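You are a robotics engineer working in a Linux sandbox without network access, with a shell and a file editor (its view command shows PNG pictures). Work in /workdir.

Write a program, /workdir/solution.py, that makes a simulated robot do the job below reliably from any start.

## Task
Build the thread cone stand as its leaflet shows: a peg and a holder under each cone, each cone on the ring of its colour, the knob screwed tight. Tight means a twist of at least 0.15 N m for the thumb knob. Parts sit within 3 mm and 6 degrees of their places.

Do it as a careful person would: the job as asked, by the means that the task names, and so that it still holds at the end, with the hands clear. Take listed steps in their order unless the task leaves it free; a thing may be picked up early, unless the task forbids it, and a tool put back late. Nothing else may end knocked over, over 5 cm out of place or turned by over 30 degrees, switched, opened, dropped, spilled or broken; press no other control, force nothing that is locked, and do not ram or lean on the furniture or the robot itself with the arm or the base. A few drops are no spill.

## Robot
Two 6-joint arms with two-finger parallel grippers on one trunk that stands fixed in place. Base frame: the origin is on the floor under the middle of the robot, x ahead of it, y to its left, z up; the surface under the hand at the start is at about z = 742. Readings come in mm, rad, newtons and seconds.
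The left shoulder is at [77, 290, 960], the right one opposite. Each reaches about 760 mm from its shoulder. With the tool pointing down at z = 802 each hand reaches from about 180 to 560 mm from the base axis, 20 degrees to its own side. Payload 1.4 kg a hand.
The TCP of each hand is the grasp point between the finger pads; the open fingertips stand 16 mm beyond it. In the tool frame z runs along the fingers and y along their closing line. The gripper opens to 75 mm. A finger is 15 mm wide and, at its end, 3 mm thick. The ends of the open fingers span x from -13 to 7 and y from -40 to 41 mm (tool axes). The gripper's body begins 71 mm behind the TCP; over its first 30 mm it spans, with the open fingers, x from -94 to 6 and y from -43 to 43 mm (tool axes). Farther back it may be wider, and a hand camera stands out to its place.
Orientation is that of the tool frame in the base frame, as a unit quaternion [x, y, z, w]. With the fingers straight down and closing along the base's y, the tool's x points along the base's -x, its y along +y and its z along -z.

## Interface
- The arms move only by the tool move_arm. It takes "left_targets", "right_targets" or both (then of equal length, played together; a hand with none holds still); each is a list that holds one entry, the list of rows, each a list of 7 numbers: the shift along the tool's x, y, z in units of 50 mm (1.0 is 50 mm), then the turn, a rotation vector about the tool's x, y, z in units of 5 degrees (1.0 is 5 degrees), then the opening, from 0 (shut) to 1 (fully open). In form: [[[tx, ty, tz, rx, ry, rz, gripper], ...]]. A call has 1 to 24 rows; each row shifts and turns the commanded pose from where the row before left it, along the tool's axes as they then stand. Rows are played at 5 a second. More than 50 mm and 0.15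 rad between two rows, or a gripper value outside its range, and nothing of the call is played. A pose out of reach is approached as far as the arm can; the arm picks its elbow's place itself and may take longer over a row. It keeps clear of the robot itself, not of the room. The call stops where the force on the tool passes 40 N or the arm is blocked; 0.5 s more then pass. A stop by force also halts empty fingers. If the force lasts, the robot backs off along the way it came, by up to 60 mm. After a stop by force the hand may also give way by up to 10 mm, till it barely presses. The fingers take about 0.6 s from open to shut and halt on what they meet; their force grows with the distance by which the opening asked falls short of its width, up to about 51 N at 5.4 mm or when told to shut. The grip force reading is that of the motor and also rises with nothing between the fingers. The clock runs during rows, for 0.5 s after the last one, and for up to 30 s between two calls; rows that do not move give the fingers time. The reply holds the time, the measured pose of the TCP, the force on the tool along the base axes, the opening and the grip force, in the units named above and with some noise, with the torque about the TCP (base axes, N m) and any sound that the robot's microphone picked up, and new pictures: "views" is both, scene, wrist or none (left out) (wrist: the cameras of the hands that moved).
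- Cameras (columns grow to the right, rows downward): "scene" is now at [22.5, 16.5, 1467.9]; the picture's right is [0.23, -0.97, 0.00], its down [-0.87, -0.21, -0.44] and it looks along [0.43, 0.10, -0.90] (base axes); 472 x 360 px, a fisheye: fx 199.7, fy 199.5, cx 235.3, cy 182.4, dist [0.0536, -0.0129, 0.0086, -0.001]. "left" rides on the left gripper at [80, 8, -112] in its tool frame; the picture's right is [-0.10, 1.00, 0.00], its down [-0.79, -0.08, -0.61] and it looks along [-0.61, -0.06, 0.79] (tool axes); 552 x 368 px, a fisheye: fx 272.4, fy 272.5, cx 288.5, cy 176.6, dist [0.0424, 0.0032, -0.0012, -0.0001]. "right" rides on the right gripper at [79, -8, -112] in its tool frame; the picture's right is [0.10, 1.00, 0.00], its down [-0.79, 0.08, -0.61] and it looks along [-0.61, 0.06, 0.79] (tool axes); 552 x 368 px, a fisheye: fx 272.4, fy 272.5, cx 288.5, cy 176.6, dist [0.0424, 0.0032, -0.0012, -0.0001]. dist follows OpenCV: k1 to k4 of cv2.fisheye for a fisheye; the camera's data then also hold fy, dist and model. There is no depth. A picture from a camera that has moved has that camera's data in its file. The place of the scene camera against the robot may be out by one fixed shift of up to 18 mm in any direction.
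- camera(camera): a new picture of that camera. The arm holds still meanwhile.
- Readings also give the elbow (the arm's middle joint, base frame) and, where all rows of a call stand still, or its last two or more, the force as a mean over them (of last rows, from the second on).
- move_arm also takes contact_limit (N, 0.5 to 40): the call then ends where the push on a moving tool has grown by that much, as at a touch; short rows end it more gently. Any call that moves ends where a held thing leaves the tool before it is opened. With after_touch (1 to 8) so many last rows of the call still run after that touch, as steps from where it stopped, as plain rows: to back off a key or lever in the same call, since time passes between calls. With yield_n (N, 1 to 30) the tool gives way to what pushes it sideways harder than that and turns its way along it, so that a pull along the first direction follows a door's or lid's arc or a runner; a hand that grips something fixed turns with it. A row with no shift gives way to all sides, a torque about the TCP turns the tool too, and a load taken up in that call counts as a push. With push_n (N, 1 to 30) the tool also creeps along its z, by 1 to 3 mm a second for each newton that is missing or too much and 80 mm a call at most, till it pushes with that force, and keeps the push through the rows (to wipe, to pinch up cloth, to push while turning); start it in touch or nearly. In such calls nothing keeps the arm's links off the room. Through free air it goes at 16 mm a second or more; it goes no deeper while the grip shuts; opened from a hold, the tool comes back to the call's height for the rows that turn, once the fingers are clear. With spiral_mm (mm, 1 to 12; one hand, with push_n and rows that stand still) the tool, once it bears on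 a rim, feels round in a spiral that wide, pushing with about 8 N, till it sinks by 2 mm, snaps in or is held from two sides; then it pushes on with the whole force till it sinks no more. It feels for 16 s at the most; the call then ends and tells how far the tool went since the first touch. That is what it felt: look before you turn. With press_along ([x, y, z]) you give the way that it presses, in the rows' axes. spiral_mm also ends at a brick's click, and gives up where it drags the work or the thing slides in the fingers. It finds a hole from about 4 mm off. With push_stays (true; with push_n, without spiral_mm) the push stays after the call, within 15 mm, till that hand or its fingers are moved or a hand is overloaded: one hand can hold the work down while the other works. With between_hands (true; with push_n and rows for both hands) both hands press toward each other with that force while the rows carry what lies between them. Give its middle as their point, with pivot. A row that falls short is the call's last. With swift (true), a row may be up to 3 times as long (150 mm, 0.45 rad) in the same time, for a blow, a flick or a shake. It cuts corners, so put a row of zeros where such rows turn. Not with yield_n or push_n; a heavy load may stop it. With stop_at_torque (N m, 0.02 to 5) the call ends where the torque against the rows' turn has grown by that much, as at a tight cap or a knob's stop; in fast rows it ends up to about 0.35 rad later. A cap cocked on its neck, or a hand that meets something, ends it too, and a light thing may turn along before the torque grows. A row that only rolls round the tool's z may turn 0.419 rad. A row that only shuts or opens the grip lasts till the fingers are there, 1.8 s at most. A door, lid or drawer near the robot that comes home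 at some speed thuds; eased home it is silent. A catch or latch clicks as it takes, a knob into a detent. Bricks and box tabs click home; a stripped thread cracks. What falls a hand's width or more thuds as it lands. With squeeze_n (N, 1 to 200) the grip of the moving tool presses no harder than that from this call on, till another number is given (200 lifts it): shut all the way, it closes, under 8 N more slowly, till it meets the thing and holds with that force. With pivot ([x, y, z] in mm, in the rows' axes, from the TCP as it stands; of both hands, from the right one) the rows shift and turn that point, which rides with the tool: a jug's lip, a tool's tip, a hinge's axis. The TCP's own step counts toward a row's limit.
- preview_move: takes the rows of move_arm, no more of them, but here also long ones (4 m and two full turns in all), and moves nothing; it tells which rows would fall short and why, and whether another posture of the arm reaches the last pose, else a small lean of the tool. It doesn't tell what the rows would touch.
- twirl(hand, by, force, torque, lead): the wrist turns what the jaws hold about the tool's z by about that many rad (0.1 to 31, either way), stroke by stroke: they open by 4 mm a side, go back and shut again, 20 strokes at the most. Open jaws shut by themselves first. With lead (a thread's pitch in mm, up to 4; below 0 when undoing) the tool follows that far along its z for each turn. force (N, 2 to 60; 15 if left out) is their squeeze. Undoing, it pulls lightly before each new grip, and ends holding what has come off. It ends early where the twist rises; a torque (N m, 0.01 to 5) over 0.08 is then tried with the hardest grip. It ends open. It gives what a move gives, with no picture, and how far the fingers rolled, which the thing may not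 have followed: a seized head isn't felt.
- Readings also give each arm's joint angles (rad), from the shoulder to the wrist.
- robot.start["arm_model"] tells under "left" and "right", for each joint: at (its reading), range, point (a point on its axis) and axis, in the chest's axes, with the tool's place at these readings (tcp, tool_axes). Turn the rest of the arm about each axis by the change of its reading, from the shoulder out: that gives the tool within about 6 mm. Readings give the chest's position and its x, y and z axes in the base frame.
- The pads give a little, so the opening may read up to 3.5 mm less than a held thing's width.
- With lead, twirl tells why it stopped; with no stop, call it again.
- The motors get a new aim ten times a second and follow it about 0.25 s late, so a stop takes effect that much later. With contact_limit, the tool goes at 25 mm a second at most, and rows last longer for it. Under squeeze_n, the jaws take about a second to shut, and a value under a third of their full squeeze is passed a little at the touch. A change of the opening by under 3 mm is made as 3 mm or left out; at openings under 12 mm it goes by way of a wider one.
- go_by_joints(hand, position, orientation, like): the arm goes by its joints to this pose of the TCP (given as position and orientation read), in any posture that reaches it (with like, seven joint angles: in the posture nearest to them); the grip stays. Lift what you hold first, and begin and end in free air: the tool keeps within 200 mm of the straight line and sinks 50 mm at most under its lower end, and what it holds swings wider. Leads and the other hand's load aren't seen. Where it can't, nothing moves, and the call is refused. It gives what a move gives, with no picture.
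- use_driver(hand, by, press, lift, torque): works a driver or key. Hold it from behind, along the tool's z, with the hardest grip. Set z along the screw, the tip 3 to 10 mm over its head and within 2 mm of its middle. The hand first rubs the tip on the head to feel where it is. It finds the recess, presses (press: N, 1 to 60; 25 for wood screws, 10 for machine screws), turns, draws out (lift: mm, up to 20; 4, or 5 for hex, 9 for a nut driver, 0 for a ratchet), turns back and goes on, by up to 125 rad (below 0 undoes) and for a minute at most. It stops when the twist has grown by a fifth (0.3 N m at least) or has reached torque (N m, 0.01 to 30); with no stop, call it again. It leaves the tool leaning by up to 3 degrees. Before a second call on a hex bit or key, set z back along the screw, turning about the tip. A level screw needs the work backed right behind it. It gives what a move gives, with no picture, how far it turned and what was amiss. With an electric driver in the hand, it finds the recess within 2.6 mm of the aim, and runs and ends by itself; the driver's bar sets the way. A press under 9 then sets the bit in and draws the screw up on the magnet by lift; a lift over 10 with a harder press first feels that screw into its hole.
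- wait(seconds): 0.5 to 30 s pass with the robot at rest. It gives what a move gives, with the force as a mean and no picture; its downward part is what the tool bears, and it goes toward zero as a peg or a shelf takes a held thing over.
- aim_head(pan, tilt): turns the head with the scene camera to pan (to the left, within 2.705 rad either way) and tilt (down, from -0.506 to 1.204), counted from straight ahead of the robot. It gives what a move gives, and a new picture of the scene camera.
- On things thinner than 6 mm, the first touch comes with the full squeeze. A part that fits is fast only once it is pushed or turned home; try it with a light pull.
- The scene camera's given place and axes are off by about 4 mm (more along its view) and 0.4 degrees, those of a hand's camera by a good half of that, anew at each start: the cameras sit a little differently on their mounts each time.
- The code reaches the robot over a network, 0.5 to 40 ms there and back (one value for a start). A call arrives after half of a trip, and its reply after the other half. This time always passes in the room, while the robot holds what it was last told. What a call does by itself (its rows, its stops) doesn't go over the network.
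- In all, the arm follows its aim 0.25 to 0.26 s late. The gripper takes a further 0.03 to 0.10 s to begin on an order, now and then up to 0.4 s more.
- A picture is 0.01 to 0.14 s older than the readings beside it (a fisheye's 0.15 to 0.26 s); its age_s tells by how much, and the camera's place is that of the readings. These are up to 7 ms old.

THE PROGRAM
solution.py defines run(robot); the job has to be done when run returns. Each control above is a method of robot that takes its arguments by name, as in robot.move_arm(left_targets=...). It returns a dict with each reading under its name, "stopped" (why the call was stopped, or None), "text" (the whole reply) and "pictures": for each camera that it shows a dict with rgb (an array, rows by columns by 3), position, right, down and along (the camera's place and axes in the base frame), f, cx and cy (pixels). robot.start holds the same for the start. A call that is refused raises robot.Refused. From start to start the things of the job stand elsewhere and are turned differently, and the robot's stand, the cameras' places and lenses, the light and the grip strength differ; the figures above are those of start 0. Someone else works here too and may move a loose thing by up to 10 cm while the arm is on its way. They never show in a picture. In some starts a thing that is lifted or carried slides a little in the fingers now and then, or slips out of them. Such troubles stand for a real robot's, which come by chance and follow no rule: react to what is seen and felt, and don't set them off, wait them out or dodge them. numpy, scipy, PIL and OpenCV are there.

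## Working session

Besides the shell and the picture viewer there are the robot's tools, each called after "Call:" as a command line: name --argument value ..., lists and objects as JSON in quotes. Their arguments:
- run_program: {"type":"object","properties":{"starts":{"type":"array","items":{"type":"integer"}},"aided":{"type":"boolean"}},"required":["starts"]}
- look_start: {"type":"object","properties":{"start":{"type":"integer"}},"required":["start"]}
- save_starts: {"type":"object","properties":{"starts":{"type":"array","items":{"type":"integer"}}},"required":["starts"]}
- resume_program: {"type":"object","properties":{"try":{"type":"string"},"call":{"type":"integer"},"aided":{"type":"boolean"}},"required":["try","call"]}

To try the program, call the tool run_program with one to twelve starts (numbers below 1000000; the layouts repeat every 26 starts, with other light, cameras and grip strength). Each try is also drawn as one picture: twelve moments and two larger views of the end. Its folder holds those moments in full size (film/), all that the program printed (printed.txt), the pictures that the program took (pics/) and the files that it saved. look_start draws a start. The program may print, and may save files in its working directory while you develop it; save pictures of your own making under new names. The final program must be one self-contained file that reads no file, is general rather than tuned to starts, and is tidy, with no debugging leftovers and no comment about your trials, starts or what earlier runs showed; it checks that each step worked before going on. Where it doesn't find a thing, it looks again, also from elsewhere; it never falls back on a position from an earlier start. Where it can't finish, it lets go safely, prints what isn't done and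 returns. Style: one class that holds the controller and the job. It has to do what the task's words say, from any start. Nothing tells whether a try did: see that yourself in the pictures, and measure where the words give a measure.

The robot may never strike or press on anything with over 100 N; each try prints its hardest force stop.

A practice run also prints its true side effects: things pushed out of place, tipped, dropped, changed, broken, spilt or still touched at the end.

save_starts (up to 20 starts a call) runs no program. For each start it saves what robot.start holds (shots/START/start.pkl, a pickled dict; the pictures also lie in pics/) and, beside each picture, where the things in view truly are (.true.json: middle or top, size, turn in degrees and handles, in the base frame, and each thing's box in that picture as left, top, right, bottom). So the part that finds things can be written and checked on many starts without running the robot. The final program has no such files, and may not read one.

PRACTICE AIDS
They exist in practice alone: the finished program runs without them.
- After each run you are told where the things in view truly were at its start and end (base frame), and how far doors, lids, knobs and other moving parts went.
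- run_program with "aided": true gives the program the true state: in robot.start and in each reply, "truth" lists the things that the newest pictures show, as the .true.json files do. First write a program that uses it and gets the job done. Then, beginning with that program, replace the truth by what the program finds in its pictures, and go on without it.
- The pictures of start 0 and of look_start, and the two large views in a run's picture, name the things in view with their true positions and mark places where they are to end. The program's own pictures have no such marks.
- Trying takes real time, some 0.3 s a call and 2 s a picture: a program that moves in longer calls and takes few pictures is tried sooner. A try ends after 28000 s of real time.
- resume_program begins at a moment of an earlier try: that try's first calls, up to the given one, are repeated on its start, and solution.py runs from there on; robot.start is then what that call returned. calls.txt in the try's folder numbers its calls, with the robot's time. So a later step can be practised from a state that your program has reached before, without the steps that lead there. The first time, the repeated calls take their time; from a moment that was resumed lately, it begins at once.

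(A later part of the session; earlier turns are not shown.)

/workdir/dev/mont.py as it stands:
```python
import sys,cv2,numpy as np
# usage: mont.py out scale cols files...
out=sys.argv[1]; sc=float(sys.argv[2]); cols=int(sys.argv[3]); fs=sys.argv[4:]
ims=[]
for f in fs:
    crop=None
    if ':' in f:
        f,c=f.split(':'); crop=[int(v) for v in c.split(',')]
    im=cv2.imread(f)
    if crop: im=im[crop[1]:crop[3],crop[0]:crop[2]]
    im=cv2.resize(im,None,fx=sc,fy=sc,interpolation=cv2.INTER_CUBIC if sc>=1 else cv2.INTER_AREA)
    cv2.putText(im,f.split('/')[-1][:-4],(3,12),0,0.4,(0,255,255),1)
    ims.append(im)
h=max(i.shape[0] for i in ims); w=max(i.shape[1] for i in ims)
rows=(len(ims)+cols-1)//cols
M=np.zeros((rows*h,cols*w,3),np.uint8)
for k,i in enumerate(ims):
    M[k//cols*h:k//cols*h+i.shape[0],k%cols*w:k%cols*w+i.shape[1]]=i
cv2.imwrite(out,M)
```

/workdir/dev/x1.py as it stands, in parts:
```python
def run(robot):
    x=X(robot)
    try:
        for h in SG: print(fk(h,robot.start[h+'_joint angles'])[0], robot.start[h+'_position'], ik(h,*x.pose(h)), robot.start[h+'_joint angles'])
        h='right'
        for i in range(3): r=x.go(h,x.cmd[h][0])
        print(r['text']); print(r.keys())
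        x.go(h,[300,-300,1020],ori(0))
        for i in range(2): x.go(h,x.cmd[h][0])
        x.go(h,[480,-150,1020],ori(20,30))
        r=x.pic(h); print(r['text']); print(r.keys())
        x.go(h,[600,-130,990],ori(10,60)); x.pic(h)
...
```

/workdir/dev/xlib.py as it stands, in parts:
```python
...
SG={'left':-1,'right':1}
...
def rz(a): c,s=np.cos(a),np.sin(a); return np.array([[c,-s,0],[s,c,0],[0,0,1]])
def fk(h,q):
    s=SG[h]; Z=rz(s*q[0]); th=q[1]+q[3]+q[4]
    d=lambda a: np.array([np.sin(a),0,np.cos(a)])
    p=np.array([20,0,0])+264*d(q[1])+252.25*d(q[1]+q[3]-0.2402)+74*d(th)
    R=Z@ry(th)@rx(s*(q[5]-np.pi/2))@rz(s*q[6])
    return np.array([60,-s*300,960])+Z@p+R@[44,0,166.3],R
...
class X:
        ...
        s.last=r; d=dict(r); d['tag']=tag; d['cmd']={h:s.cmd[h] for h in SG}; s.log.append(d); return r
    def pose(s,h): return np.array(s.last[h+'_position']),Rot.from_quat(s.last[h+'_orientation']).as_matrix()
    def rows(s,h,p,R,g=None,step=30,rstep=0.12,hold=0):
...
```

Call:
run_program --starts '[13,11]' --aided true

```text
start 13: the program ran to its end; ended at 113 s after 96 calls; force stops 0; side effects: none; picture: runs/006_start13/film.png
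truly, at the start (base frame, mm): cone stand base middle [379.0, 25.0, 762.0], turned -167.0 degrees; spool peg middle [458.0, 524.0, 803.0], turned -81.0 degrees; cone holder middle [298.0, 300.0, 763.0], turned 5.0 degrees; red thread cone middle [555.0, 104.0, 806.0], turned 145.0 degrees; spool peg middle [466.0, 475.0, 803.0], turned -81.0 degrees; cone holder middle [396.0, 234.0, 763.0], turned -124.0 degrees; yellow thread cone middle [696.0, -178.0, 806.0], turned -168.0 degrees; spool peg middle [474.0, 425.0, 803.0], turned -81.0 degrees; cone holder middle [557.0, 266.0, 763.0], turned 11.0 degrees; green thread cone middle [537.0, -127.0, 806.0], turned 104.0 degrees; spool peg middle [482.0, 376.0, 803.0], turned -81.0 degrees; cone holder middle [254.0, 459.0, 763.0], turned 40.0 degrees; blue thread cone middle [616.0, -68.0, 806.0], turned -82.0 degrees; square mast middle [490.0, 327.0, 861.0], turned -81.0 degrees; thread guide cross middle [380.0, -184.0, 758.0], turned -164.0 degrees; thumb knob middle [349.0, 372.0, 759.0], turned 50.0 degrees
truly, at the end (base frame, mm): cone stand base middle [379.0, 25.0, 762.0], turned -167.0 degrees; spool peg middle [458.0, 524.0, 803.0], turned -81.0 degrees; cone holder middle [298.0, 300.0, 763.0], turned 5.0 degrees; red thread cone middle [555.0, 104.0, 806.0], turned 145.0 degrees; spool peg middle [466.0, 475.0, 803.0], turned -81.0 degrees; cone holder middle [396.0, 234.0, 763.0], turned -124.0 degrees; yellow thread cone middle [696.0, -178.0, 806.0], turned -168.0 degrees; spool peg middle [474.0, 425.0, 803.0], turned -81.0 degrees; cone holder middle [557.0, 266.0, 763.0], turned 11.0 degrees; green thread cone middle [537.0, -127.0, 806.0], turned 104.0 degrees; spool peg middle [482.0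, 376.0, 803.0], turned -81.0 degrees; cone holder middle [254.0, 459.0, 763.0], turned 40.0 degrees; blue thread cone middle [616.0, -68.0, 806.0], turned -82.0 degrees; square mast middle [490.0, 327.0, 861.0], turned -81.0 degrees; thread guide cross middle [380.0, -184.0, 758.0], turned -164.0 degrees; thumb knob middle [349.0, 372.0, 759.0], turned 50.0 degrees
5.0, -3.6, 0.3] gap 75.0
go left t 71.4 cmd [404.   -10.19 819.59] err [-0.1   0.39 -0.39] rot [-0.25 -0.14 -0.03] F [-6.4, 5.7, 0.8] gap 75.0
go left t 73.8 cmd [332.45 118.38 832.93] err [-0.35  0.32 -0.63] rot [ 0.32 -0.15 -0.06] F [2.2, -0.7, -0.3] gap 75.0
go left t 75.4 cmd [392.41 108.31 857.62] err [-0.61 -0.41  0.88] rot [ 0.16 -0.29 -0.34] F [-0.8, 1.1, 0.0] gap 75.0
go left t 77.0 cmd [418.86  70.9  879.51] err [-0.56  0.    1.59] rot [-0.13 -0.01 -0.33] F [-6.5, 4.2, -0.5] gap 75.0
go left t 78.8 cmd [349.95  24.2  907.56] err [-0.55 -0.9   1.14] rot [-0.42  0.06 -0.07] F [-0.4, 0.6, 0.4] gap 75.0
go left t 80.3 cmd [401.53  36.56 953.58] err [ 1.07 -0.56  1.22] rot [-0.11 -0.34 -0.19] F [-5.6, 5.0, -3.4] gap 75.0
go left t 82.7 cmd [384.05  78.98 813.4 ] err [ 0.55 -1.58  0.8 ] rot [ 0.28 -0.2   0.05] F [0.9, -0.7, 0.5] gap 75.0
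go left t 84.5 cmd [361.6  -11.53 824.8 ] err [-1.4  -0.97  0.9 ] rot [-0.   -0.25 -0.24] F [-0.5, 1.6, 0.2] gap 75.0
go left t 86.8 cmd [385.61  70.52 927.14] err [-0.81 -0.62  0.06] rot [-0.12 -0.21 -0.35] F [-8.0, 5.4, -2.9] gap 75.0
go left t 89.0 cmd [349.09  59.28 809.08] err [ 2.11 -0.38  0.92] rot [-0.09 -0.24  0.09] F [1.4, -2.0, 2.7] gap 75.0
go left t 91.4 cmd [269.98  79.97 927.72] err [ 0.62  2.93 -3.42] rot [ 0.38 -0.19 -0.14] F [0.3, 1.0, -0.8] gap 75.0
go left t 93.9 cmd [381.46   9.77 832.58] err [-0.06  0.43  4.02] rot [ 0.23 -0.25 -0.51] F [-1.5, 1.7, 0.4] gap 75.0
go left t 95.3 cmd [384.25 -18.06 881.44] err [0.35 0.06 1.16] rot [-0.03 -0.02 -0.1 ] F [-1.8, 1.6, -0.5] gap 75.0
go left t 97.1 cmd [379.51 -21.45 815.56] err [-0.91 -1.25 -2.56] rot [ 0.27  0.38 -0.03] F [1.4, -1.1, -0.6] gap 75.0
go left t 98.7 cmd [367.22  49.68 820.25] err [ 3.18 -2.48 -1.15] rot [ 0.28 -0.07 -0.12] F [-0.1, -0.4, -1.0] gap 75.0
go left t 100.7 cmd [341.21   6.4  925.28] err [-2.11  0.6   2.22] rot [ 0.01 -0.12 -0.21] F [-2.4, 2.2, -0.8] gap 75.0
go left t 102.5 cmd [392.14  83.21 925.86] err [-1.04  0.79  1.64] rot [ 0.27 -0.3  -0.21] F [-0.7, 0.2, -0.3] gap 75.0
go left t 104.6 cmd [356.43  15.26 932.61] err [ 0.67 -0.36 -0.51] rot [ 0.14  0.36 -0.16] F [1.3, -2.1, 0.6] gap 75.0
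go left t 106.8 cmd [339.82  66.5  821.21] err [ 1.28 -0.8   2.99] rot [ 0.22 -0.41 -0.29] F [-0.6, -0.1, 0.7] gap 75.0
go left t 110.4 cmd [ 319.   65. 1000.] err [ 0.9  0.  -1.9] rot [0.37 0.29 0.33] F [0.2, 0.2, -0.6] gap 75.0
go left t 112.8 cmd [ 300.  300. 1030.] err [0.9 0.1 2.4] rot [ 0.   -0.11 -0.23] F [-1.7, 0.3, -1.0] gap 75.0

start 11: the program ran to its end; ended at 106 s after 96 calls; force stops 0; side effects: none; picture: runs/006_start11/film.png
truly, at the start (base frame, mm): cone stand base middle [361.0, 4.0, 753.0], turned -100.0 degrees; spool peg middle [479.0, 349.0, 793.0], turned -93.0 degrees; cone holder middle [199.0, -25.0, 754.0], turned -135.0 degrees; red thread cone middle [414.0, -310.0, 797.0], turned -95.0 degrees; spool peg middle [477.0, 299.0, 793.0], turned -93.0 degrees; cone holder middle [378.0, 456.0, 754.0], turned 133.0 degrees; yellow thread cone middle [419.0, -182.0, 797.0], turned -81.0 degrees; spool peg middle [475.0, 249.0, 793.0], turned -93.0 degrees; cone holder middle [508.0, -90.0, 754.0], turned -33.0 degrees; green thread cone middle [326.0, -207.0, 797.0], turned -96.0 degrees; spool peg middle [473.0, 199.0, 793.0], turned -93.0 degrees; cone holder middle [253.0, 391.0, 754.0], turned -140.0 degrees; blue thread cone middle [516.0, -307.0, 797.0], turned -15.0 degrees; square mast middle [470.0, 149.0, 852.0], turned -93.0 degrees; thread guide cross middle [205.0, -199.0, 749.0], turned -7.0 degrees; thumb knob middle [388.0, 278.0, 749.0], turned 45.0 degrees
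truly, at the end (base frame, mm): cone stand base middle [361.0, 4.0, 753.0], turned -100.0 degrees; spool peg middle [479.0, 349.0, 793.0], turned -93.0 degrees; cone holder middle [199.0, -25.0, 754.0], turned -135.0 degrees; red thread cone middle [414.0, -310.0, 797.0], turned -95.0 degrees; spool peg middle [477.0, 299.0, 793.0], turned -93.0 degrees; cone holder middle [378.0, 456.0, 754.0], turned 133.0 degrees; yellow thread cone middle [419.0, -182.0, 797.0], turned -81.0 degrees; spool peg middle [475.0, 249.0, 793.0], turned -93.0 degrees; cone holder middle [508.0, -90.0, 754.0], turned -33.0 degrees; green thread cone middle [326.0, -207.0, 797.0], turned -96.0 degrees; spool peg middle [473.0, 199.0, 793.0], turned -93.0 degrees; cone holder middle [253.0, 391.0, 754.0], turned -140.0 degrees; blue thread cone middle [516.0, -307.0, 797.0], turned -15.0 degrees; square mast middle [470.0, 149.0, 852.0], turned -93.0 degrees; thread guide cross middle [205.0, -199.0, 749.0], turned -7.0 degrees; thumb knob middle [388.0, 278.0, 749.0], turned 45.0 degrees
 F [-4.0, 3.8, -1.8] gap 75.1
go left t 64.4 cmd [318.11  98.23 823.93] err [ 0.39  0.67 -1.53] rot [ 0.74  0.07 -0.35] F [2.7, -0.7, -0.6] gap 75.1
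go left t 66.8 cmd [331.39   3.13 898.56] err [ 0.31 -0.13  1.14] rot [-0.18 -0.03 -0.13] F [-3.9, 5.4, -1.7] gap 75.1
go left t 68.4 cmd [384.4   15.9  944.58] err [0.4  1.   0.62] rot [ 0.29 -0.17 -0.25] F [-4.1, 3.9, -2.7] gap 75.1
go left t 70.8 cmd [344.49 -32.03 815.8 ] err [1.61 0.83 1.6 ] rot [-0.05 -0.15 -0.24] F [-0.7, -0.3, 0.7] gap 75.1
go left t 73.4 cmd [297.67  98.65 910.84] err [ 2.53 -0.95  0.16] rot [ 0.17 -0.16 -0.42] F [0.5, -0.6, 1.0] gap 75.1
go left t 75.4 cmd [367.37  49.02 918.14] err [-1.37 -0.32  0.56] rot [-0.03 -0.33 -0.35] F [-3.1, 1.8, -0.5] gap 75.1
go left t 77.1 cmd [284.9   43.94 926.47] err [-0.3   0.56 -1.17] rot [-0.05  0.5  -0.42] F [1.4, -1.1, 0.4] gap 75.1
go left t 79.3 cmd [331.8   40.22 800.08] err [-1.5  -0.72  2.32] rot [-0.09 -0.17 -0.29] F [-0.4, 0.3, 0.7] gap 75.1
go left t 81.7 cmd [253.52  63.22 918.72] err [-0.92  1.08 -2.82] rot [ 0.4   0.01 -0.19] F [0.2, 1.1, -0.5] gap 75.1
go left t 84.3 cmd [363.69 -10.26 823.58] err [0.01 0.86 0.12] rot [ 0.09 -0.28 -0.25] F [-2.3, 1.9, -0.8] gap 75.1
go left t 86.0 cmd [361.33 -36.59 912.39] err [-0.53  0.09  1.61] rot [ 0.13 -0.23 -0.62] F [0.7, -1.5, 0.3] gap 75.1
go left t 87.4 cmd [366.15 -37.5  872.44] err [-0.35  0.2  -3.74] rot [ 0.26  0.11 -0.11] F [1.3, -1.6, -0.1] gap 75.1
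go left t 89.2 cmd [361.43 -40.09 806.56] err [-1.63 -1.21 -1.66] rot [ 0.19  0.15 -0.24] F [-1.0, 2.8, 0.1] gap 75.1
go left t 90.8 cmd [348.8   30.81 811.25] err [ 0.3  -1.11 -2.35] rot [ 0.14 -0.09 -0.4 ] F [1.3, -1.4, -0.6] gap 75.1
go left t 92.9 cmd [322.91 -13.91 916.28] err [-0.71 -0.19  1.82] rot [ 0.06 -0.2  -0.55] F [3.7, -3.3, 1.8] gap 75.1
go left t 94.3 cmd [371.04 -31.32 912.47] err [ 0.16 -0.68  1.33] rot [-0.06  0.   -0.08] F [-2.2, 2.9, -1.3] gap 75.1
go left t 95.7 cmd [336.31  -1.4  923.61] err [-0.51  1.3  -2.31] rot [ 0.25  0.46 -0.24] F [2.1, -1.6, 0.2] gap 75.1
go left t 97.9 cmd [371.66   1.2  805.27] err [-1.06  0.6   0.13] rot [ 0.28 -0.03 -0.35] F [-0.8, 0.8, 0.4] gap 75.1
go left t 99.7 cmd [316.9  -25.01 875.6 ] err [-0.4   0.01 -1.  ] rot [ 0.48  0.01 -0.38] F [1.8, -1.0, 0.3] gap 75.1
go left t 103.4 cmd [ 301.   44. 1000.] err [ 1.3 -0.8 -1.2] rot [ 0.29 -0.01  0.11] F [1.0, -0.6, 0.2] gap 75.1
go left t 106.0 cmd [ 300.  300. 1030.] err [-0.9  1.7 -1.3] rot [ 0.    0.   -0.11] F [-1.0, -0.5, -2.1] gap 75.1
```

```bash
cd /workdir; cat > dev/vis.py <<'E'
exec(open('/workdir/dev/xlib.py').read())
import cv2
from types import SimpleNamespace as NS
from scipy.optimize import least_squares
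def mkcam(c):
    R=np.array([c['right'],c['down'],c['along']],float).T; u,_,v=np.linalg.svd(R)
    rgb=c['rgb'].astype(np.float32)
    L=np.log(cv2.GaussianBlur(rgb,(0,0),0.6)+8)
    return NS(rgb=rgb,p=np.array(c['position'],float),R=u@v,f=np.array([c['f'],c['fy']]),c=np.array([c['cx'],c['cy']]),k=np.array(c['dist']),
      ch=np.dstack([L[...,0]-L[...,1],L[...,1]-L[...,2]]))
def pix(c,d):
    r=np.hypot(d[...,0],d[...,1])+1e-9; t=np.arctan2(r,d[...,2]); k=c.k; t2=t*t
    return c.c+c.f*d[...,:2]*(t*(1+t2*(k[0]+t2*(k[1]+t2*(k[2]+t2*k[3]))))/r)[...,None]
def proj(c,P,p=None,R=None): return pix(c,(np.asarray(P,float)-(c.p if p is None else p))@(c.R if R is None else R))
def rays(c,uv):
    m=(np.asarray(uv,float)-c.c)/c.f; td=np.linalg.norm(m,axis=-1)+1e-12; t=td.copy(); k=c.k
    for _ in range(8): t2=t*t; t=td/(1+t2*(k[0]+t2*(k[1]+t2*(k[2]+t2*k[3]))))
    return np.concatenate([m*(np.sin(t)/td)[...,None],np.cos(t)[...,None]],-1)@c.R.T
def samp(img,uv):
    uv=np.asarray(uv,np.float32); sh=uv.shape[:-1]; f=uv.reshape(-1,2); n=len(f); W=1024; pad=(-n)%W
    f=np.vstack([f,np.zeros((pad,2),np.float32)]).reshape(-1,W,2)
    o=cv2.remap(img,f,None,cv2.INTER_LINEAR,borderMode=cv2.BORDER_REPLICATE)
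    return o.reshape((-1,)+img.shape[2:])[:n].reshape(sh+img.shape[2:])
def rect(c,o,ax,ay,xr,yr,S=3):
    u,v=np.meshgrid(np.arange(*xr,1/S),np.arange(*yr,1/S))
    q=proj(c,np.array(o)+u[...,None]*ax+v[...,None]*ay).astype(np.float32)
    return cv2.remap(c.rgb[...,::-1].astype(np.uint8),q,None,cv2.INTER_CUBIC)
def pics(run):
    L=pickle.load(open(f'/workdir/runs/{run}/log.pkl','rb'))
    return L,[(e,h,mkcam(e['pictures'][h])) for e in L if e['tag']=='pic' for h in e['pictures']]
E
cat > dev/t.py <<'E'
exec(open('/workdir/dev/vis.py').read())
L,P=pics('006_start11')
ims=[]
for e,h,c in P[:44:3]:
    ims.append(rect(c,[361,4,766],rz(np.radians(-100))[:,0],-rz(np.radians(-100))[:,1],(-130,130),(-130,130),1.4))
cv2.imwrite('/workdir/v/a.png',np.vstack([np.hstack(ims[i:i+5]) for i in (0,5,10)]))
E
python3 dev/t.py
```

```text
(no output)
```

View /workdir/v/a.png

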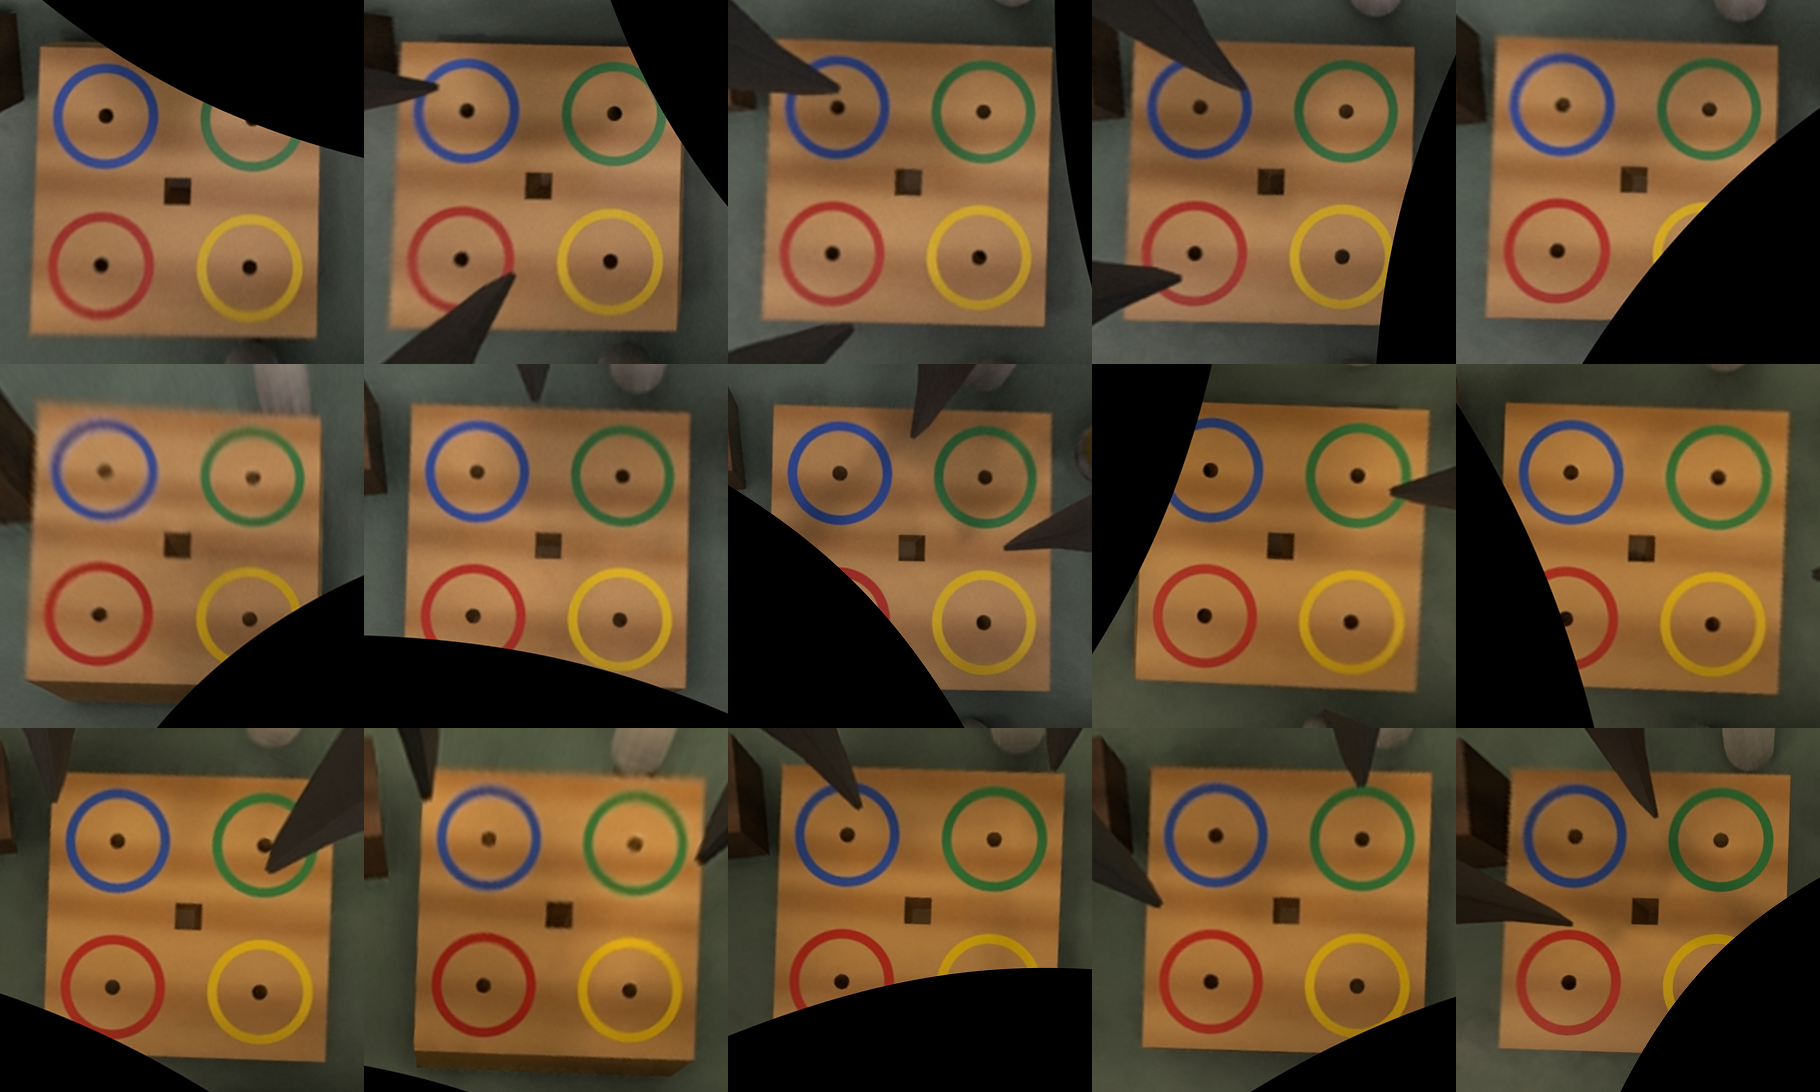

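```bash
cd /workdir; cat >> dev/vis.py <<'E'
DCH={'yellow':(-0.14,0.83),'red':(0.85,-0.39),'blue':(-0.74,-1.0),'green':(-0.85,0.15)}
ORD=[('blue',-1,1),('green',1,1),('red',-1,-1),('yellow',1,-1)]
def ringpts(a=52,r=34,n=48):
    t=np.arange(n)*2*np.pi/n; N=np.c_[np.cos(t),np.sin(t),0*t]
    return np.vstack([np.array([sx*a,sy*a,0])+r*N for _,sx,sy in ORD]),np.tile(N,(4,1)),np.repeat([DCH[o[0]] for o in ORD],n,0)
def inside(c,uv,m=3):
    h,w=c.rgb.shape[:2]; return (uv[...,0]>m)&(uv[...,0]<w-1-m)&(uv[...,1]>m)&(uv[...,1]<h-1-m)
def fit_base(c,B,Rb,a=52,r=34,wide=True):
    "camera pose such that the base lies at B,Rb"
    P,N,D=ringpts(a,r); P=P@Rb.T+B; N=N@Rb.T; Du=D/(D*D).sum(1,keepdims=True)
    p,R=c.p.copy(),c.R.copy()
    if wide:
        g=np.radians(np.arange(-6,6.1,0.75)); cand=np.array([(u,v,w) for u in g for v in g for w in np.radians([-4,-2,0,2,4])])
        Rs=R@Rot.from_rotvec(cand).as_matrix()
        S=np.stack([P,P-6.5*N,P+6.5*N])[:,::3]-p
        uv=pix(c,np.einsum('abi,kij->kabj',S,Rs)); f=(samp(c.ch,uv)*Du[::3]).sum(-1)
        sc=np.clip(f[:,0]-np.maximum(f[:,1],f[:,2]),0,0.7)*inside(c,uv[:,0])
        R=Rs[np.argmax(sc.sum(1))]
    for it,w in enumerate((7,3,2)):
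        s=np.arange(-w-7,w+7.01,0.25); Q=P[:,None]+s[None,:,None]*N[:,None]
        uv=proj(c,Q,p,R); f=(samp(c.ch,uv)*Du[:,None]).sum(-1)
        from scipy.ndimage import uniform_filter1d as uf
        m=uf(f,17,axis=1); k=24
        resp=m[:,k:-k]-np.maximum(m[:,:-2*k],m[:,2*k:]); j=resp.argmax(1)+k; ok=(resp.max(1)>0.4)&inside(c,uv).all(1)
        i=np.arange(len(P)); idx=np.clip(j[:,None]+np.arange(-24,25),0,len(s)-1); ff=f[i[:,None],idx]
        lo=ff[:,:5].mean(1);hi=ff[:,-5:].mean(1); ok&=np.abs(lo-hi)<0.3
        ff=ff-(lo[:,None]+(hi-lo)[:,None]*np.linspace(0,1,49)); wt=np.clip(ff/ff.max(1,keepdims=True).clip(1e-3)-0.25,0,0.5)
        off=(wt*s[idx]).sum(1)/wt.sum(1).clip(1e-6)
        U=proj(c,P+off[:,None]*N,p,R); T=proj(c,P+np.cross([0,0,1],N),p,R)-proj(c,P,p,R); n=np.c_[-T[:,1],T[:,0]]/np.linalg.norm(T,axis=1,keepdims=True)
        if ok.sum()<20: return None
        res=lambda x:((proj(c,P[ok],p+x[:3],R@Rot.from_rotvec(x[3:]/200).as_matrix())-U[ok])*n[ok]).sum(1)
        o=least_squares(res,np.zeros(6),loss='cauchy',f_scale=0.5); p=p+o.x[:3]; R=R@Rot.from_rotvec(o.x[3:]/200).as_matrix()
    return NS(p=p,R=R,ok=ok,U=U,n=n,rms=np.sqrt(np.mean(o.fun**2)),med=np.median(np.abs(o.fun)))
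E
cat > dev/t.py <<'E'
exec(open('/workdir/dev/vis.py').read())
import time
out={}
for run,B,yaw in (('006_start11',[361,4,766],-100),('006_start13',[379,25,775],-167)):
  L,P=pics(run); Rb=rz(np.radians(yaw)); acc=[]
  for e,h,c in P:
    t=time.time(); f=fit_base(c,np.array(B),Rb)
    if f is None: print('none'); continue
    Rt=Rot.from_quat(e[h+'_orientation']).as_matrix()
    dR=f.R@c.R.T; tcp=f.p+dR@(np.array(e[h+'_position'])-c.p)
    if run.endswith('11'): print(h,f.ok.sum(),'%.2f %.2f'%(f.rms,f.med),'dtcp',tcp-e[h+'_position'],'rot',np.degrees(Rot.from_matrix(dR).as_rotvec()),np.array(e[h+'_joint angles'])[[0,1,3,4,5,6]],'%.2f'%(time.time()-t))
    out.setdefault((run,h),[]).append((np.array(e[h+'_joint angles']),np.array(e[h+'_position']),Rt,c.p,c.R,f.p,f.R,f.ok.sum(),e['cmd'][h]))
    c.p,c.R=f.p,f.R
    if f.ok.sum()>170: acc.append(rect(c,B,Rb[:,0],-Rb[:,1],(-115,115),(-115,115),4))
  cv2.imwrite(f'/workdir/v/{run}.png',np.median(acc,0).astype(np.uint8))
pickle.dump(out,open('/workdir/dev/cal.pkl','wb'))
im=cv2.imread('/workdir/v/006_start11.png').astype(float)
def edges(p):
    g=np.abs(np.gradient(p,axis=0)).sum(1); return [round(i/4-115,2) for i in range(1,len(g)-1) if g[i]>g[i-1] and g[i]>=g[i+1] and g[i]>8]
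for y in (52,0,-52): k=int((115-y)*4); print(edges(im[k-2:k+3].mean(0))); print(edges(im[:,k-2:k+3].mean(1)))
E
python3 dev/t.py
```

```text
right 158 0.34 0.27 dtcp [ 1.86 -1.74 -1.13] rot [-0.6  -1.14  1.18] [ 0.7   0.83  0.96  1.39  1.21 -1.68] 0.11
right 139 0.33 0.28 dtcp [ 1.67 -1.19 -0.93] rot [-0.6  -0.43  1.2 ] [ 1.1   0.85  0.92  1.44  1.77 -1.26] 0.07
right 119 0.35 0.17 dtcp [ 1.83  0.5  -0.26] rot [-1.15 -0.63  1.44] [ 1.03  0.69  1.25  1.21  1.59 -1.26] 0.06
right 165 0.35 0.25 dtcp [ 0.35 -2.68 -0.4 ] rot [-0.88 -0.9   1.2 ] [ 0.67  0.63  1.41  1.    1.35 -1.1 ] 0.06
right 140 0.32 0.23 dtcp [ 0.35 -2.66 -0.35] rot [-1.03 -1.02  1.24] [ 0.65  0.25  1.8   0.84  1.16 -0.99] 0.06
right 169 0.32 0.26 dtcp [ 1.45 -1.93  0.77] rot [-0.69 -0.72  1.13] [ 0.94  0.56  1.32  1.27  1.58 -0.95] 0.06
right 186 0.30 0.23 dtcp [-1.81  0.02  0.46] rot [-0.68 -0.78  1.61] [ 0.84  0.7   1.04  1.44  1.6  -0.62] 0.07
right 185 0.29 0.22 dtcp [-2.24 -2.3   0.02] rot [-0.95 -0.98  1.19] [ 0.69  0.3   1.74  0.81  1.44 -0.42] 0.07
right 137 0.53 0.22 dtcp [ 1.01 -2.62 -1.44] rot [-0.88 -0.83  1.05] [ 0.96  0.85  1.31  0.96  1.56 -0.36] 0.07
right 165 0.35 0.33 dtcp [-2.16 -1.17 -0.41] rot [-0.82 -0.86  1.32] [ 0.82  0.64  1.35  1.09  1.55 -0.25] 0.06
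right 176 0.28 0.25 dtcp [-1.32 -2.76  0.08] rot [-0.94 -1.02  1.36] [ 0.81  0.14  1.93  0.72  1.5  -0.18] 0.06
right 169 0.30 0.25 dtcp [-2.13 -2.35 -0.94] rot [-0.95 -1.05  0.95] [ 0.9   0.4   1.51  1.02  1.56 -0.04] 0.08
right 144 0.28 0.20 dtcp [-4.95 -0.45 -0.87] rot [-0.88 -1.16  1.21] [0.77 0.3  1.68 0.8  1.67 0.24] 0.06
right 154 0.35 0.28 dtcp [-2.36 -1.35 -0.93] rot [-1.52 -0.81  0.67] [0.79 0.2  2.13 0.25 1.75 0.28] 0.07
right 170 0.30 0.25 dtcp [-3.75  0.77 -0.27] rot [-0.83 -0.91  1.39] [0.76 0.45 1.42 1.11 1.67 0.56] 0.07
right 138 0.30 0.25 dtcp [-2.46 -1.22 -1.83] rot [-1.42 -0.93  0.67] [ 1.11 -0.03  2.34  0.21  2.08  0.61] 0.07
right 125 0.32 0.19 dtcp [-4.97  2.   -0.55] rot [-1.09 -1.19  1.12] [0.76 0.53 1.36 1.06 1.74 0.67] 0.06
right 154 0.33 0.23 dtcp [-1.79  0.52 -1.96] rot [-1.33 -0.84  0.92] [1.06 0.39 2.01 0.51 2.16 1.17] 0.06
right 166 0.31 0.26 dtcp [-3.1   2.71 -0.17] rot [-0.81 -1.13  1.27] [0.79 0.43 1.51 1.17 1.75 1.31] 0.06
right 169 0.30 0.23 dtcp [-1.49  1.96 -1.04] rot [-1.   -0.71  1.1 ] [1.11 0.54 1.62 0.98 2.18 1.54] 0.06
right 166 0.35 0.31 dtcp [-0.28  3.63 -0.18] rot [-1.06 -1.03  1.27] [0.58 0.74 1.15 1.28 1.42 1.58] 0.06
right 144 0.42 0.28 dtcp [ 0.59  2.35 -0.29] rot [-1.14 -0.86  1.11] [0.67 0.73 1.45 1.   1.67 1.74] 0.07
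left 174 0.32 0.24 dtcp [-0.18  0.74 -0.21] rot [1.   0.58 1.91] [ 0.74  0.57  1.26  1.26  1.43 -1.31] 0.06
left 187 0.34 0.19 dtcp [ 0.15  1.93 -0.87] rot [1.12 0.89 1.73] [ 0.67  0.34  1.84  0.88  1.3  -1.28] 0.07
left 172 0.33 0.26 dtcp [ 0.66  2.87 -0.1 ] rot [0.75 0.51 2.15] [ 0.76  0.55  1.4   1.16  1.43 -1.27] 0.06
left 116 0.35 0.15 dtcp [ 1.1   2.24 -0.07] rot [0.35 1.98 1.34] [ 0.46  0.15  2.48 -0.02  0.98 -0.76] 0.06
left 168 0.34 0.31 dtcp [ 1.95  1.45 -1.8 ] rot [ 0.62 -0.33  2.24] [ 0.9   0.75  1.13  1.32  1.6  -0.57] 0.06
left 168 0.30 0.23 dtcp [ 0.87  0.41 -1.24] rot [ 0.7  -0.07  2.16] [ 0.75  0.77  0.89  1.42  1.54 -0.48] 0.06
left 130 0.46 0.24 dtcp [ 3.02  4.02 -1.79] rot [0.37 0.71 2.02] [ 0.85  0.65  1.61  0.58  1.5  -0.23] 0.07
left 177 0.27 0.22 dtcp [1.24 3.07 0.47] rot [-0.06  0.86  1.8 ] [ 0.69 -0.1   2.24  0.48  1.54 -0.07] 0.06
left 173 0.32 0.29 dtcp [ 2.95  1.76 -0.3 ] rot [ 0.71 -0.18  2.  ] [0.67 0.74 1.06 1.39 1.56 0.18] 0.06
left 188 0.27 0.21 dtcp [ 2.52  3.93 -0.28] rot [0.33 0.19 2.15] [0.84 0.23 1.78 0.91 1.64 0.3 ] 0.07
left 148 0.38 0.21 dtcp [ 2.85  5.05 -0.61] rot [-0.52  0.65  1.75] [ 0.87  0.31  2.42 -0.28  1.89  0.36] 0.07
left 176 0.25 0.20 dtcp [2.59 4.75 0.17] rot [0.03 0.18 2.04] [ 0.94 -0.03  2.12  0.69  1.79  0.51] 0.06
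left 140 0.48 0.36 dtcp [ 2.5   3.79 -1.45] rot [0.19 0.28 1.88] [0.8  0.67 1.54 0.7  1.71 0.52] 0.07
left 149 0.34 0.25 dtcp [ 2.25  3.03 -2.26] rot [ 0.91 -0.08  1.99] [0.79 0.88 0.82 1.41 1.61 0.77] 0.06
left 134 0.39 0.26 dtcp [ 3.39  4.58 -2.41] rot [ 0.6  -0.05  2.2 ] [0.82 0.75 1.21 1.03 1.74 0.84] 0.07
left 130 0.50 0.28 dtcp [ 4.55  5.76 -1.92] rot [-0.57  0.19  1.71] [0.99 0.62 1.83 0.25 2.16 0.85] 0.08
left 153 0.48 0.34 dtcp [ 2.18  4.98 -0.69] rot [-0.34 -0.2   1.71] [0.89 0.47 2.02 0.31 2.11 0.95] 0.08
left 180 0.31 0.29 dtcp [ 2.    4.91 -1.47] rot [ 0.87 -0.15  1.89] [0.81 0.59 1.3  1.23 1.64 1.17] 0.07
left 130 0.32 0.19 dtcp [ 1.24  5.88 -1.17] rot [ 0.22 -0.72  1.89] [0.83 0.72 1.08 1.25 1.85 1.29] 0.07
left 125 0.31 0.18 dtcp [ 1.33  5.74 -0.92] rot [ 0.02 -0.79  1.79] [0.9  0.48 1.45 1.1  1.99 1.29] 0.07
left 158 0.53 0.27 dtcp [ 1.01  5.49 -1.03] rot [ 0.15 -0.81  1.57] [0.8  0.75 1.48 0.9  1.92 1.54] 0.07
left 180 0.35 0.27 dtcp [ 1.33  5.54 -2.54] rot [ 1.13 -0.15  2.09] [0.78 0.57 1.52 1.05 1.52 1.7 ] 0.07
[-106.0, -100.5, -98.75, -90.0, -89.0, -83.0, -82.25, -57.75, -57.0, -47.5, -21.5, -15.25, 14.75, 21.75, 47.0, 57.75, 82.75, 89.25, 100.5]
[-100.5, -100.0, -89.5, -83.75, -82.5, -57.25, -46.75, -21.75, -15.5, 15.0, 21.75, 47.25, 57.5, 82.5, 89.5, 100.25]
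[-100.25, -9.25, 9.0, 100.25, 100.75]
[-9.25, 9.25, 100.25]
[-100.25, -89.25, -82.5, -57.5, -47.25, -21.75, -15.25, 15.25, 21.75, 46.75, 57.0, 82.5, 89.75, 99.5, 100.5]
[-100.5, -89.5, -82.75, -57.0, -46.75, -22.25, -21.5, -15.0, 15.0, 21.75, 47.25, 57.5, 83.0, 89.5, 100.25]
```

```bash
cd /workdir; cat > dev/t.py <<'E'
exec(open('/workdir/dev/vis.py').read())
L,P=pics('006_start11'); Rb=rz(np.radians(-100))
for r in (33.5,33.6,33.7,33.8): print(r,np.mean([fit_base(c,np.array([361,4,766]),Rb,52,r).med for e,h,c in P[::3]]))
out={}
for run,B,yaw in (('006_start11',[361,4,766],-100),('006_start13',[379,25,775],-167)):
  L,P=pics(run); Rb=rz(np.radians(yaw)); qp={}
  for e,h,c in P:
    f=fit_base(c,np.array(B),Rb,52,33.7)
    Rt=Rot.from_quat(e[h+'_orientation']).as_matrix()
    out.setdefault((run,h),[]).append((np.array(e[h+'_joint angles']),np.array(e[h+'_position']),Rt,c.p,c.R,f.p,f.R,f.ok.sum(),e['cmd'][h]))
pickle.dump(out,open('/workdir/dev/cal.pkl','wb'))
E
python3 dev/t.py
cat > dev/t2.py <<'E'
exec(open('/workdir/dev/vis.py').read())
out=pickle.load(open('/workdir/dev/cal.pkl','rb'))
J=[0,1,3,4,5,6]
def levers(h,q):
    s=SG[h]; th=q[1]+q[3]+q[4]
    al=s*(q[5]-np.pi/2)
    t5=np.sin(th)*(74+90*np.cos(al))*0.9/100   # wrist pitch
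    t4=(252*np.sin(q[1]+q[3]-0.24)*(0.9+0.8)+100*t5)/400
    t2=(264*np.sin(q[1])*(0.9+1.3+0.9)+400*t4)/800
    t6=-s*np.sin(al)*np.cos(th)
    return np.array([0,t2,0,t4,t5,t6,0])
for run,B in (('006_start11',[361,4,766]),('006_start13',[379,25,775])):
  B=np.array(B,float)
  for mode in (0,1,2,3):
    def res(x,show=False):
        r=[]; Z=rz(x[3]/100)
        for k,h in enumerate(('right','left')):
            y=x[4+k*30:4+k*30+30]; D=out[(run,h)]
            cp=np.mean([d[2].T@(d[3]-d[1]) for d in D],0); cR=Rot.from_matrix([d[2].T@d[4] for d in D]).mean().as_matrix()
            qprev=D[0][0]
            for q,p,R,_,_,fp,fR,n,cmd in D:
                dq=np.zeros(7); dq[J]=y[:6]; lv=levers(h,q)
                if mode>=1: dq[J]+=y[12:18]*lv[J]
                if mode>=2: dq[J]+=y[18:24]*np.tanh(lv[J]*10)
                if mode>=3: dq[J]+=y[24:30]*np.sign(q-qprev)[J]
                qprev=q
                a,A=fk(h,q+np.radians(dq)); a=a+p-fk(h,q)[0]
                Cp=a+A@(cp+y[6:9]); CR=A@cR@Rot.from_rotvec(np.radians(y[9:12])).as_matrix()
                mp=B+x[:3]+Z@(fp-B); mR=Z@fR
                tl=cR.T@(np.array([0,0,40])-cp)
                r+=[*(Cp+CR@tl-mp-mR@tl),*(np.degrees(Rot.from_matrix(CR@mR.T).as_rotvec())*2)]
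        r=np.array(r)
        if show: return r.reshape(-1,6)
        pr=np.tile(np.r_[[.1]*6,[.2]*3,[2]*3,[.1]*18],2)
        return np.r_[r,x[4:]*pr,x[:4]*0.5]
    o=least_squares(res,np.zeros(64),loss='soft_l1',f_scale=0.5); r=res(o.x,True)
    print(run,mode,'rms',r.std(0)*[1,1,1,.5,.5,.5],'base',o.x[:4])
    for k in (0,1): y=o.x[4+30*k:34+30*k]; print('   off',y[:6],'cam',y[6:12],'flex',y[12:18],'play',y[18:24],'dir',y[24:])
E
python3 dev/t2.py
```

```text
33.5 0.08914954180500896
33.6 0.03697664516951644
33.7 0.06596041610527636
33.8 0.13719805852441042
006_start11 0 rms [0.82 0.76 0.76 0.13 0.14 0.16] base [-0.5  -0.63 -0.35  0.25]
   off [ 0.41 -0.06  0.58 -0.58  1.04 -1.08] cam [ 2.2   1.64 -0.99  0.01  0.04 -0.01] flex [ 0.  0. -0.  0. -0. -0.] play [ 0.  0. -0. -0.  0.  0.] dir [ 0.  0. -0. -0.  0.  0.]
   off [-0.1   0.31  0.02  0.42  0.54  2.02] cam [-1.96  2.21  0.78 -0.22 -0.01 -0.07] flex [0. 0. 0. 0. 0. 0.] play [0. 0. 0. 0. 0. 0.] dir [0. 0. 0. 0. 0. 0.]
006_start11 1 rms [0.81 0.67 0.64 0.11 0.11 0.16] base [-1.12  0.02  0.32  0.37]
   off [ 0.56 -0.45  1.75 -0.27  1.09 -1.  ] cam [ 2.49  1.64  0.45 -0.05  0.05 -0.  ] flex [-0.    0.29 -1.41  0.83 -0.17  0.  ] play [-0. -0.  0. -0. -0. -0.] dir [ 0. -0. -0. -0.  0. -0.]
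   off [-0.08 -0.53 -0.    0.53  0.57  2.11] cam [-1.91  2.18  1.88 -0.29 -0.   -0.06] flex [ 0.    0.46  0.15  0.59 -0.37  0.  ] play [0. 0. 0. 0. 0. 0.] dir [0. 0. 0. 0. 0. 0.]
006_start11 2 rms [0.75 0.66 0.63 0.11 0.12 0.16] base [-1.05 -0.02  0.28  0.4 ]
   off [ 0.56 -0.24  0.85 -0.23  1.08 -1.01] cam [ 2.64  1.58  0.66 -0.05  0.04 -0.01] flex [ 0.    0.32 -1.39  0.93  0.44 -0.  ] play [ 0.   -0.25  0.85 -0.04 -0.22 -0.  ] dir [-0. -0. -0.  0.  0. -0.]
   off [-0.09 -0.24  0.05  0.5   0.56  2.12] cam [-1.87  2.14  1.85 -0.28 -0.01 -0.06] flex [ 0.    0.42  0.03  0.38 -0.25  0.  ] play [ 0.   -0.23  0.05  0.12 -0.02  0.  ] dir [0. 0. 0. 0. 0. 0.]
006_start11 3 rms [0.44 0.39 0.6  0.13 0.12 0.13] base [-0.39  0.19  1.05  0.44]
   off [ 0.49 -0.07  0.5  -0.16  1.11 -1.08] cam [ 2.49  1.41 -0.36 -0.11  0.06  0.01] flex [-0.    0.18 -0.94  0.67  0.22 -0.  ] play [-0.   -0.08  0.5   0.05 -0.23  0.  ] dir [-0.16  0.02 -0.    0.03 -0.05  0.01]
   off [-0.19 -0.21  0.04  0.58  0.55  1.95] cam [-2.14  2.11  1.22 -0.31 -0.01 -0.06] flex [-0.    0.44 -0.06  0.38 -0.05  0.  ] play [ 0.   -0.2   0.04  0.1  -0.13  0.  ] dir [-0.1  -0.04 -0.03 -0.03 -0.06  0.09]
006_start13 0 rms [0.85 0.73 0.74 0.14 0.2  0.2 ] base [-7.13 -5.05  0.3  -1.7 ]
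   off [-0.87  0.41  0.33  2.49 -0.1  -2.75] cam [-0.77  1.42  3.99  0.1  -0.05 -0.08] flex [-0. -0.  0. -0. -0.  0.] play [-0. -0. -0. -0.  0.  0.] dir [-0. -0. -0.  0. -0.  0.]
   off [ 0.48  0.45 -0.17  1.24 -0.05  0.88] cam [ 2.88 -0.71 -1.57 -0.28 -0.03 -0.01] flex [0. 0. 0. 0. 0. 0.] play [0. 0. 0. 0. 0. 0.] dir [0. 0. 0. 0. 0. 0.]
006_start13 1 rms [0.75 0.68 0.76 0.15 0.15 0.19] base [-6.72 -4.76  0.25 -1.68]
   off [-0.89  0.29 -0.    2.56 -0.12 -2.78] cam [-0.69  1.42  4.6   0.1  -0.05 -0.09] flex [ 0.    0.16  0.09  0.34  0.13 -0.  ] play [ 0. -0. -0. -0.  0.  0.] dir [-0. -0.  0.  0.  0. -0.]
   off [ 0.44  0.18 -1.19  1.31 -0.01  0.85] cam [ 2.89 -0.63 -0.39 -0.4  -0.06 -0.03] flex [ 0.    0.16  0.9   0.57 -0.39  0.  ] play [0. 0. 0. 0. 0. 0.] dir [0. 0. 0. 0. 0. 0.]
006_start13 2 rms [0.65 0.65 0.77 0.15 0.15 0.19] base [-6.66 -4.84  0.11 -1.7 ]
   off [-0.88  0.19  0.09  2.5  -0.16 -2.77] cam [-0.71  1.27  4.56  0.09 -0.08 -0.1 ] flex [-0.    0.12 -0.08  0.14  0.94 -0.  ] play [-0.    0.18  0.09  0.15 -0.3   0.  ] dir [ 0.  0.  0. -0.  0.  0.]
   off [ 0.45  0.12 -0.5   1.3  -0.01  0.85] cam [ 2.93 -0.6  -0.31 -0.4  -0.05 -0.02] flex [-0.    0.13  0.7   0.38 -0.29 -0.  ] play [ 0.    0.12 -0.5   0.11 -0.04  0.  ] dir [0. 0. 0. 0. 0. 0.]
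006_start13 3 rms [0.52 0.5  0.73 0.16 0.13 0.17] base [-5.74 -4.48  0.56 -1.48]
   off [-0.95  0.34 -0.17  2.58 -0.14 -2.48] cam [-0.67  1.17  3.95  0.07 -0.03 -0.06] flex [0.   0.04 0.12 0.1  0.96 0.  ] play [ 0.    0.33 -0.17  0.16 -0.26 -0.  ] dir [-0.13 -0.01 -0.01 -0.04 -0.12 -0.47]
   off [ 0.36  0.1  -0.51  1.3   0.01  1.21] cam [ 2.59 -0.5  -0.92 -0.39 -0.05 -0.03] flex [ 0.    0.27  0.61  0.35 -0.04  0.  ] play [-0.    0.1  -0.51  0.11 -0.11  0.  ] dir [-0.1  -0.09 -0.04 -0.01 -0.04 -0.34]
```

```bash
cd /workdir; python3 dev/mont.py v/a.png 0.8 5 $(for s in $(seq 0 19); do echo shots/$s/pics/000_scene.png; done)
```

```text
(no output)
```

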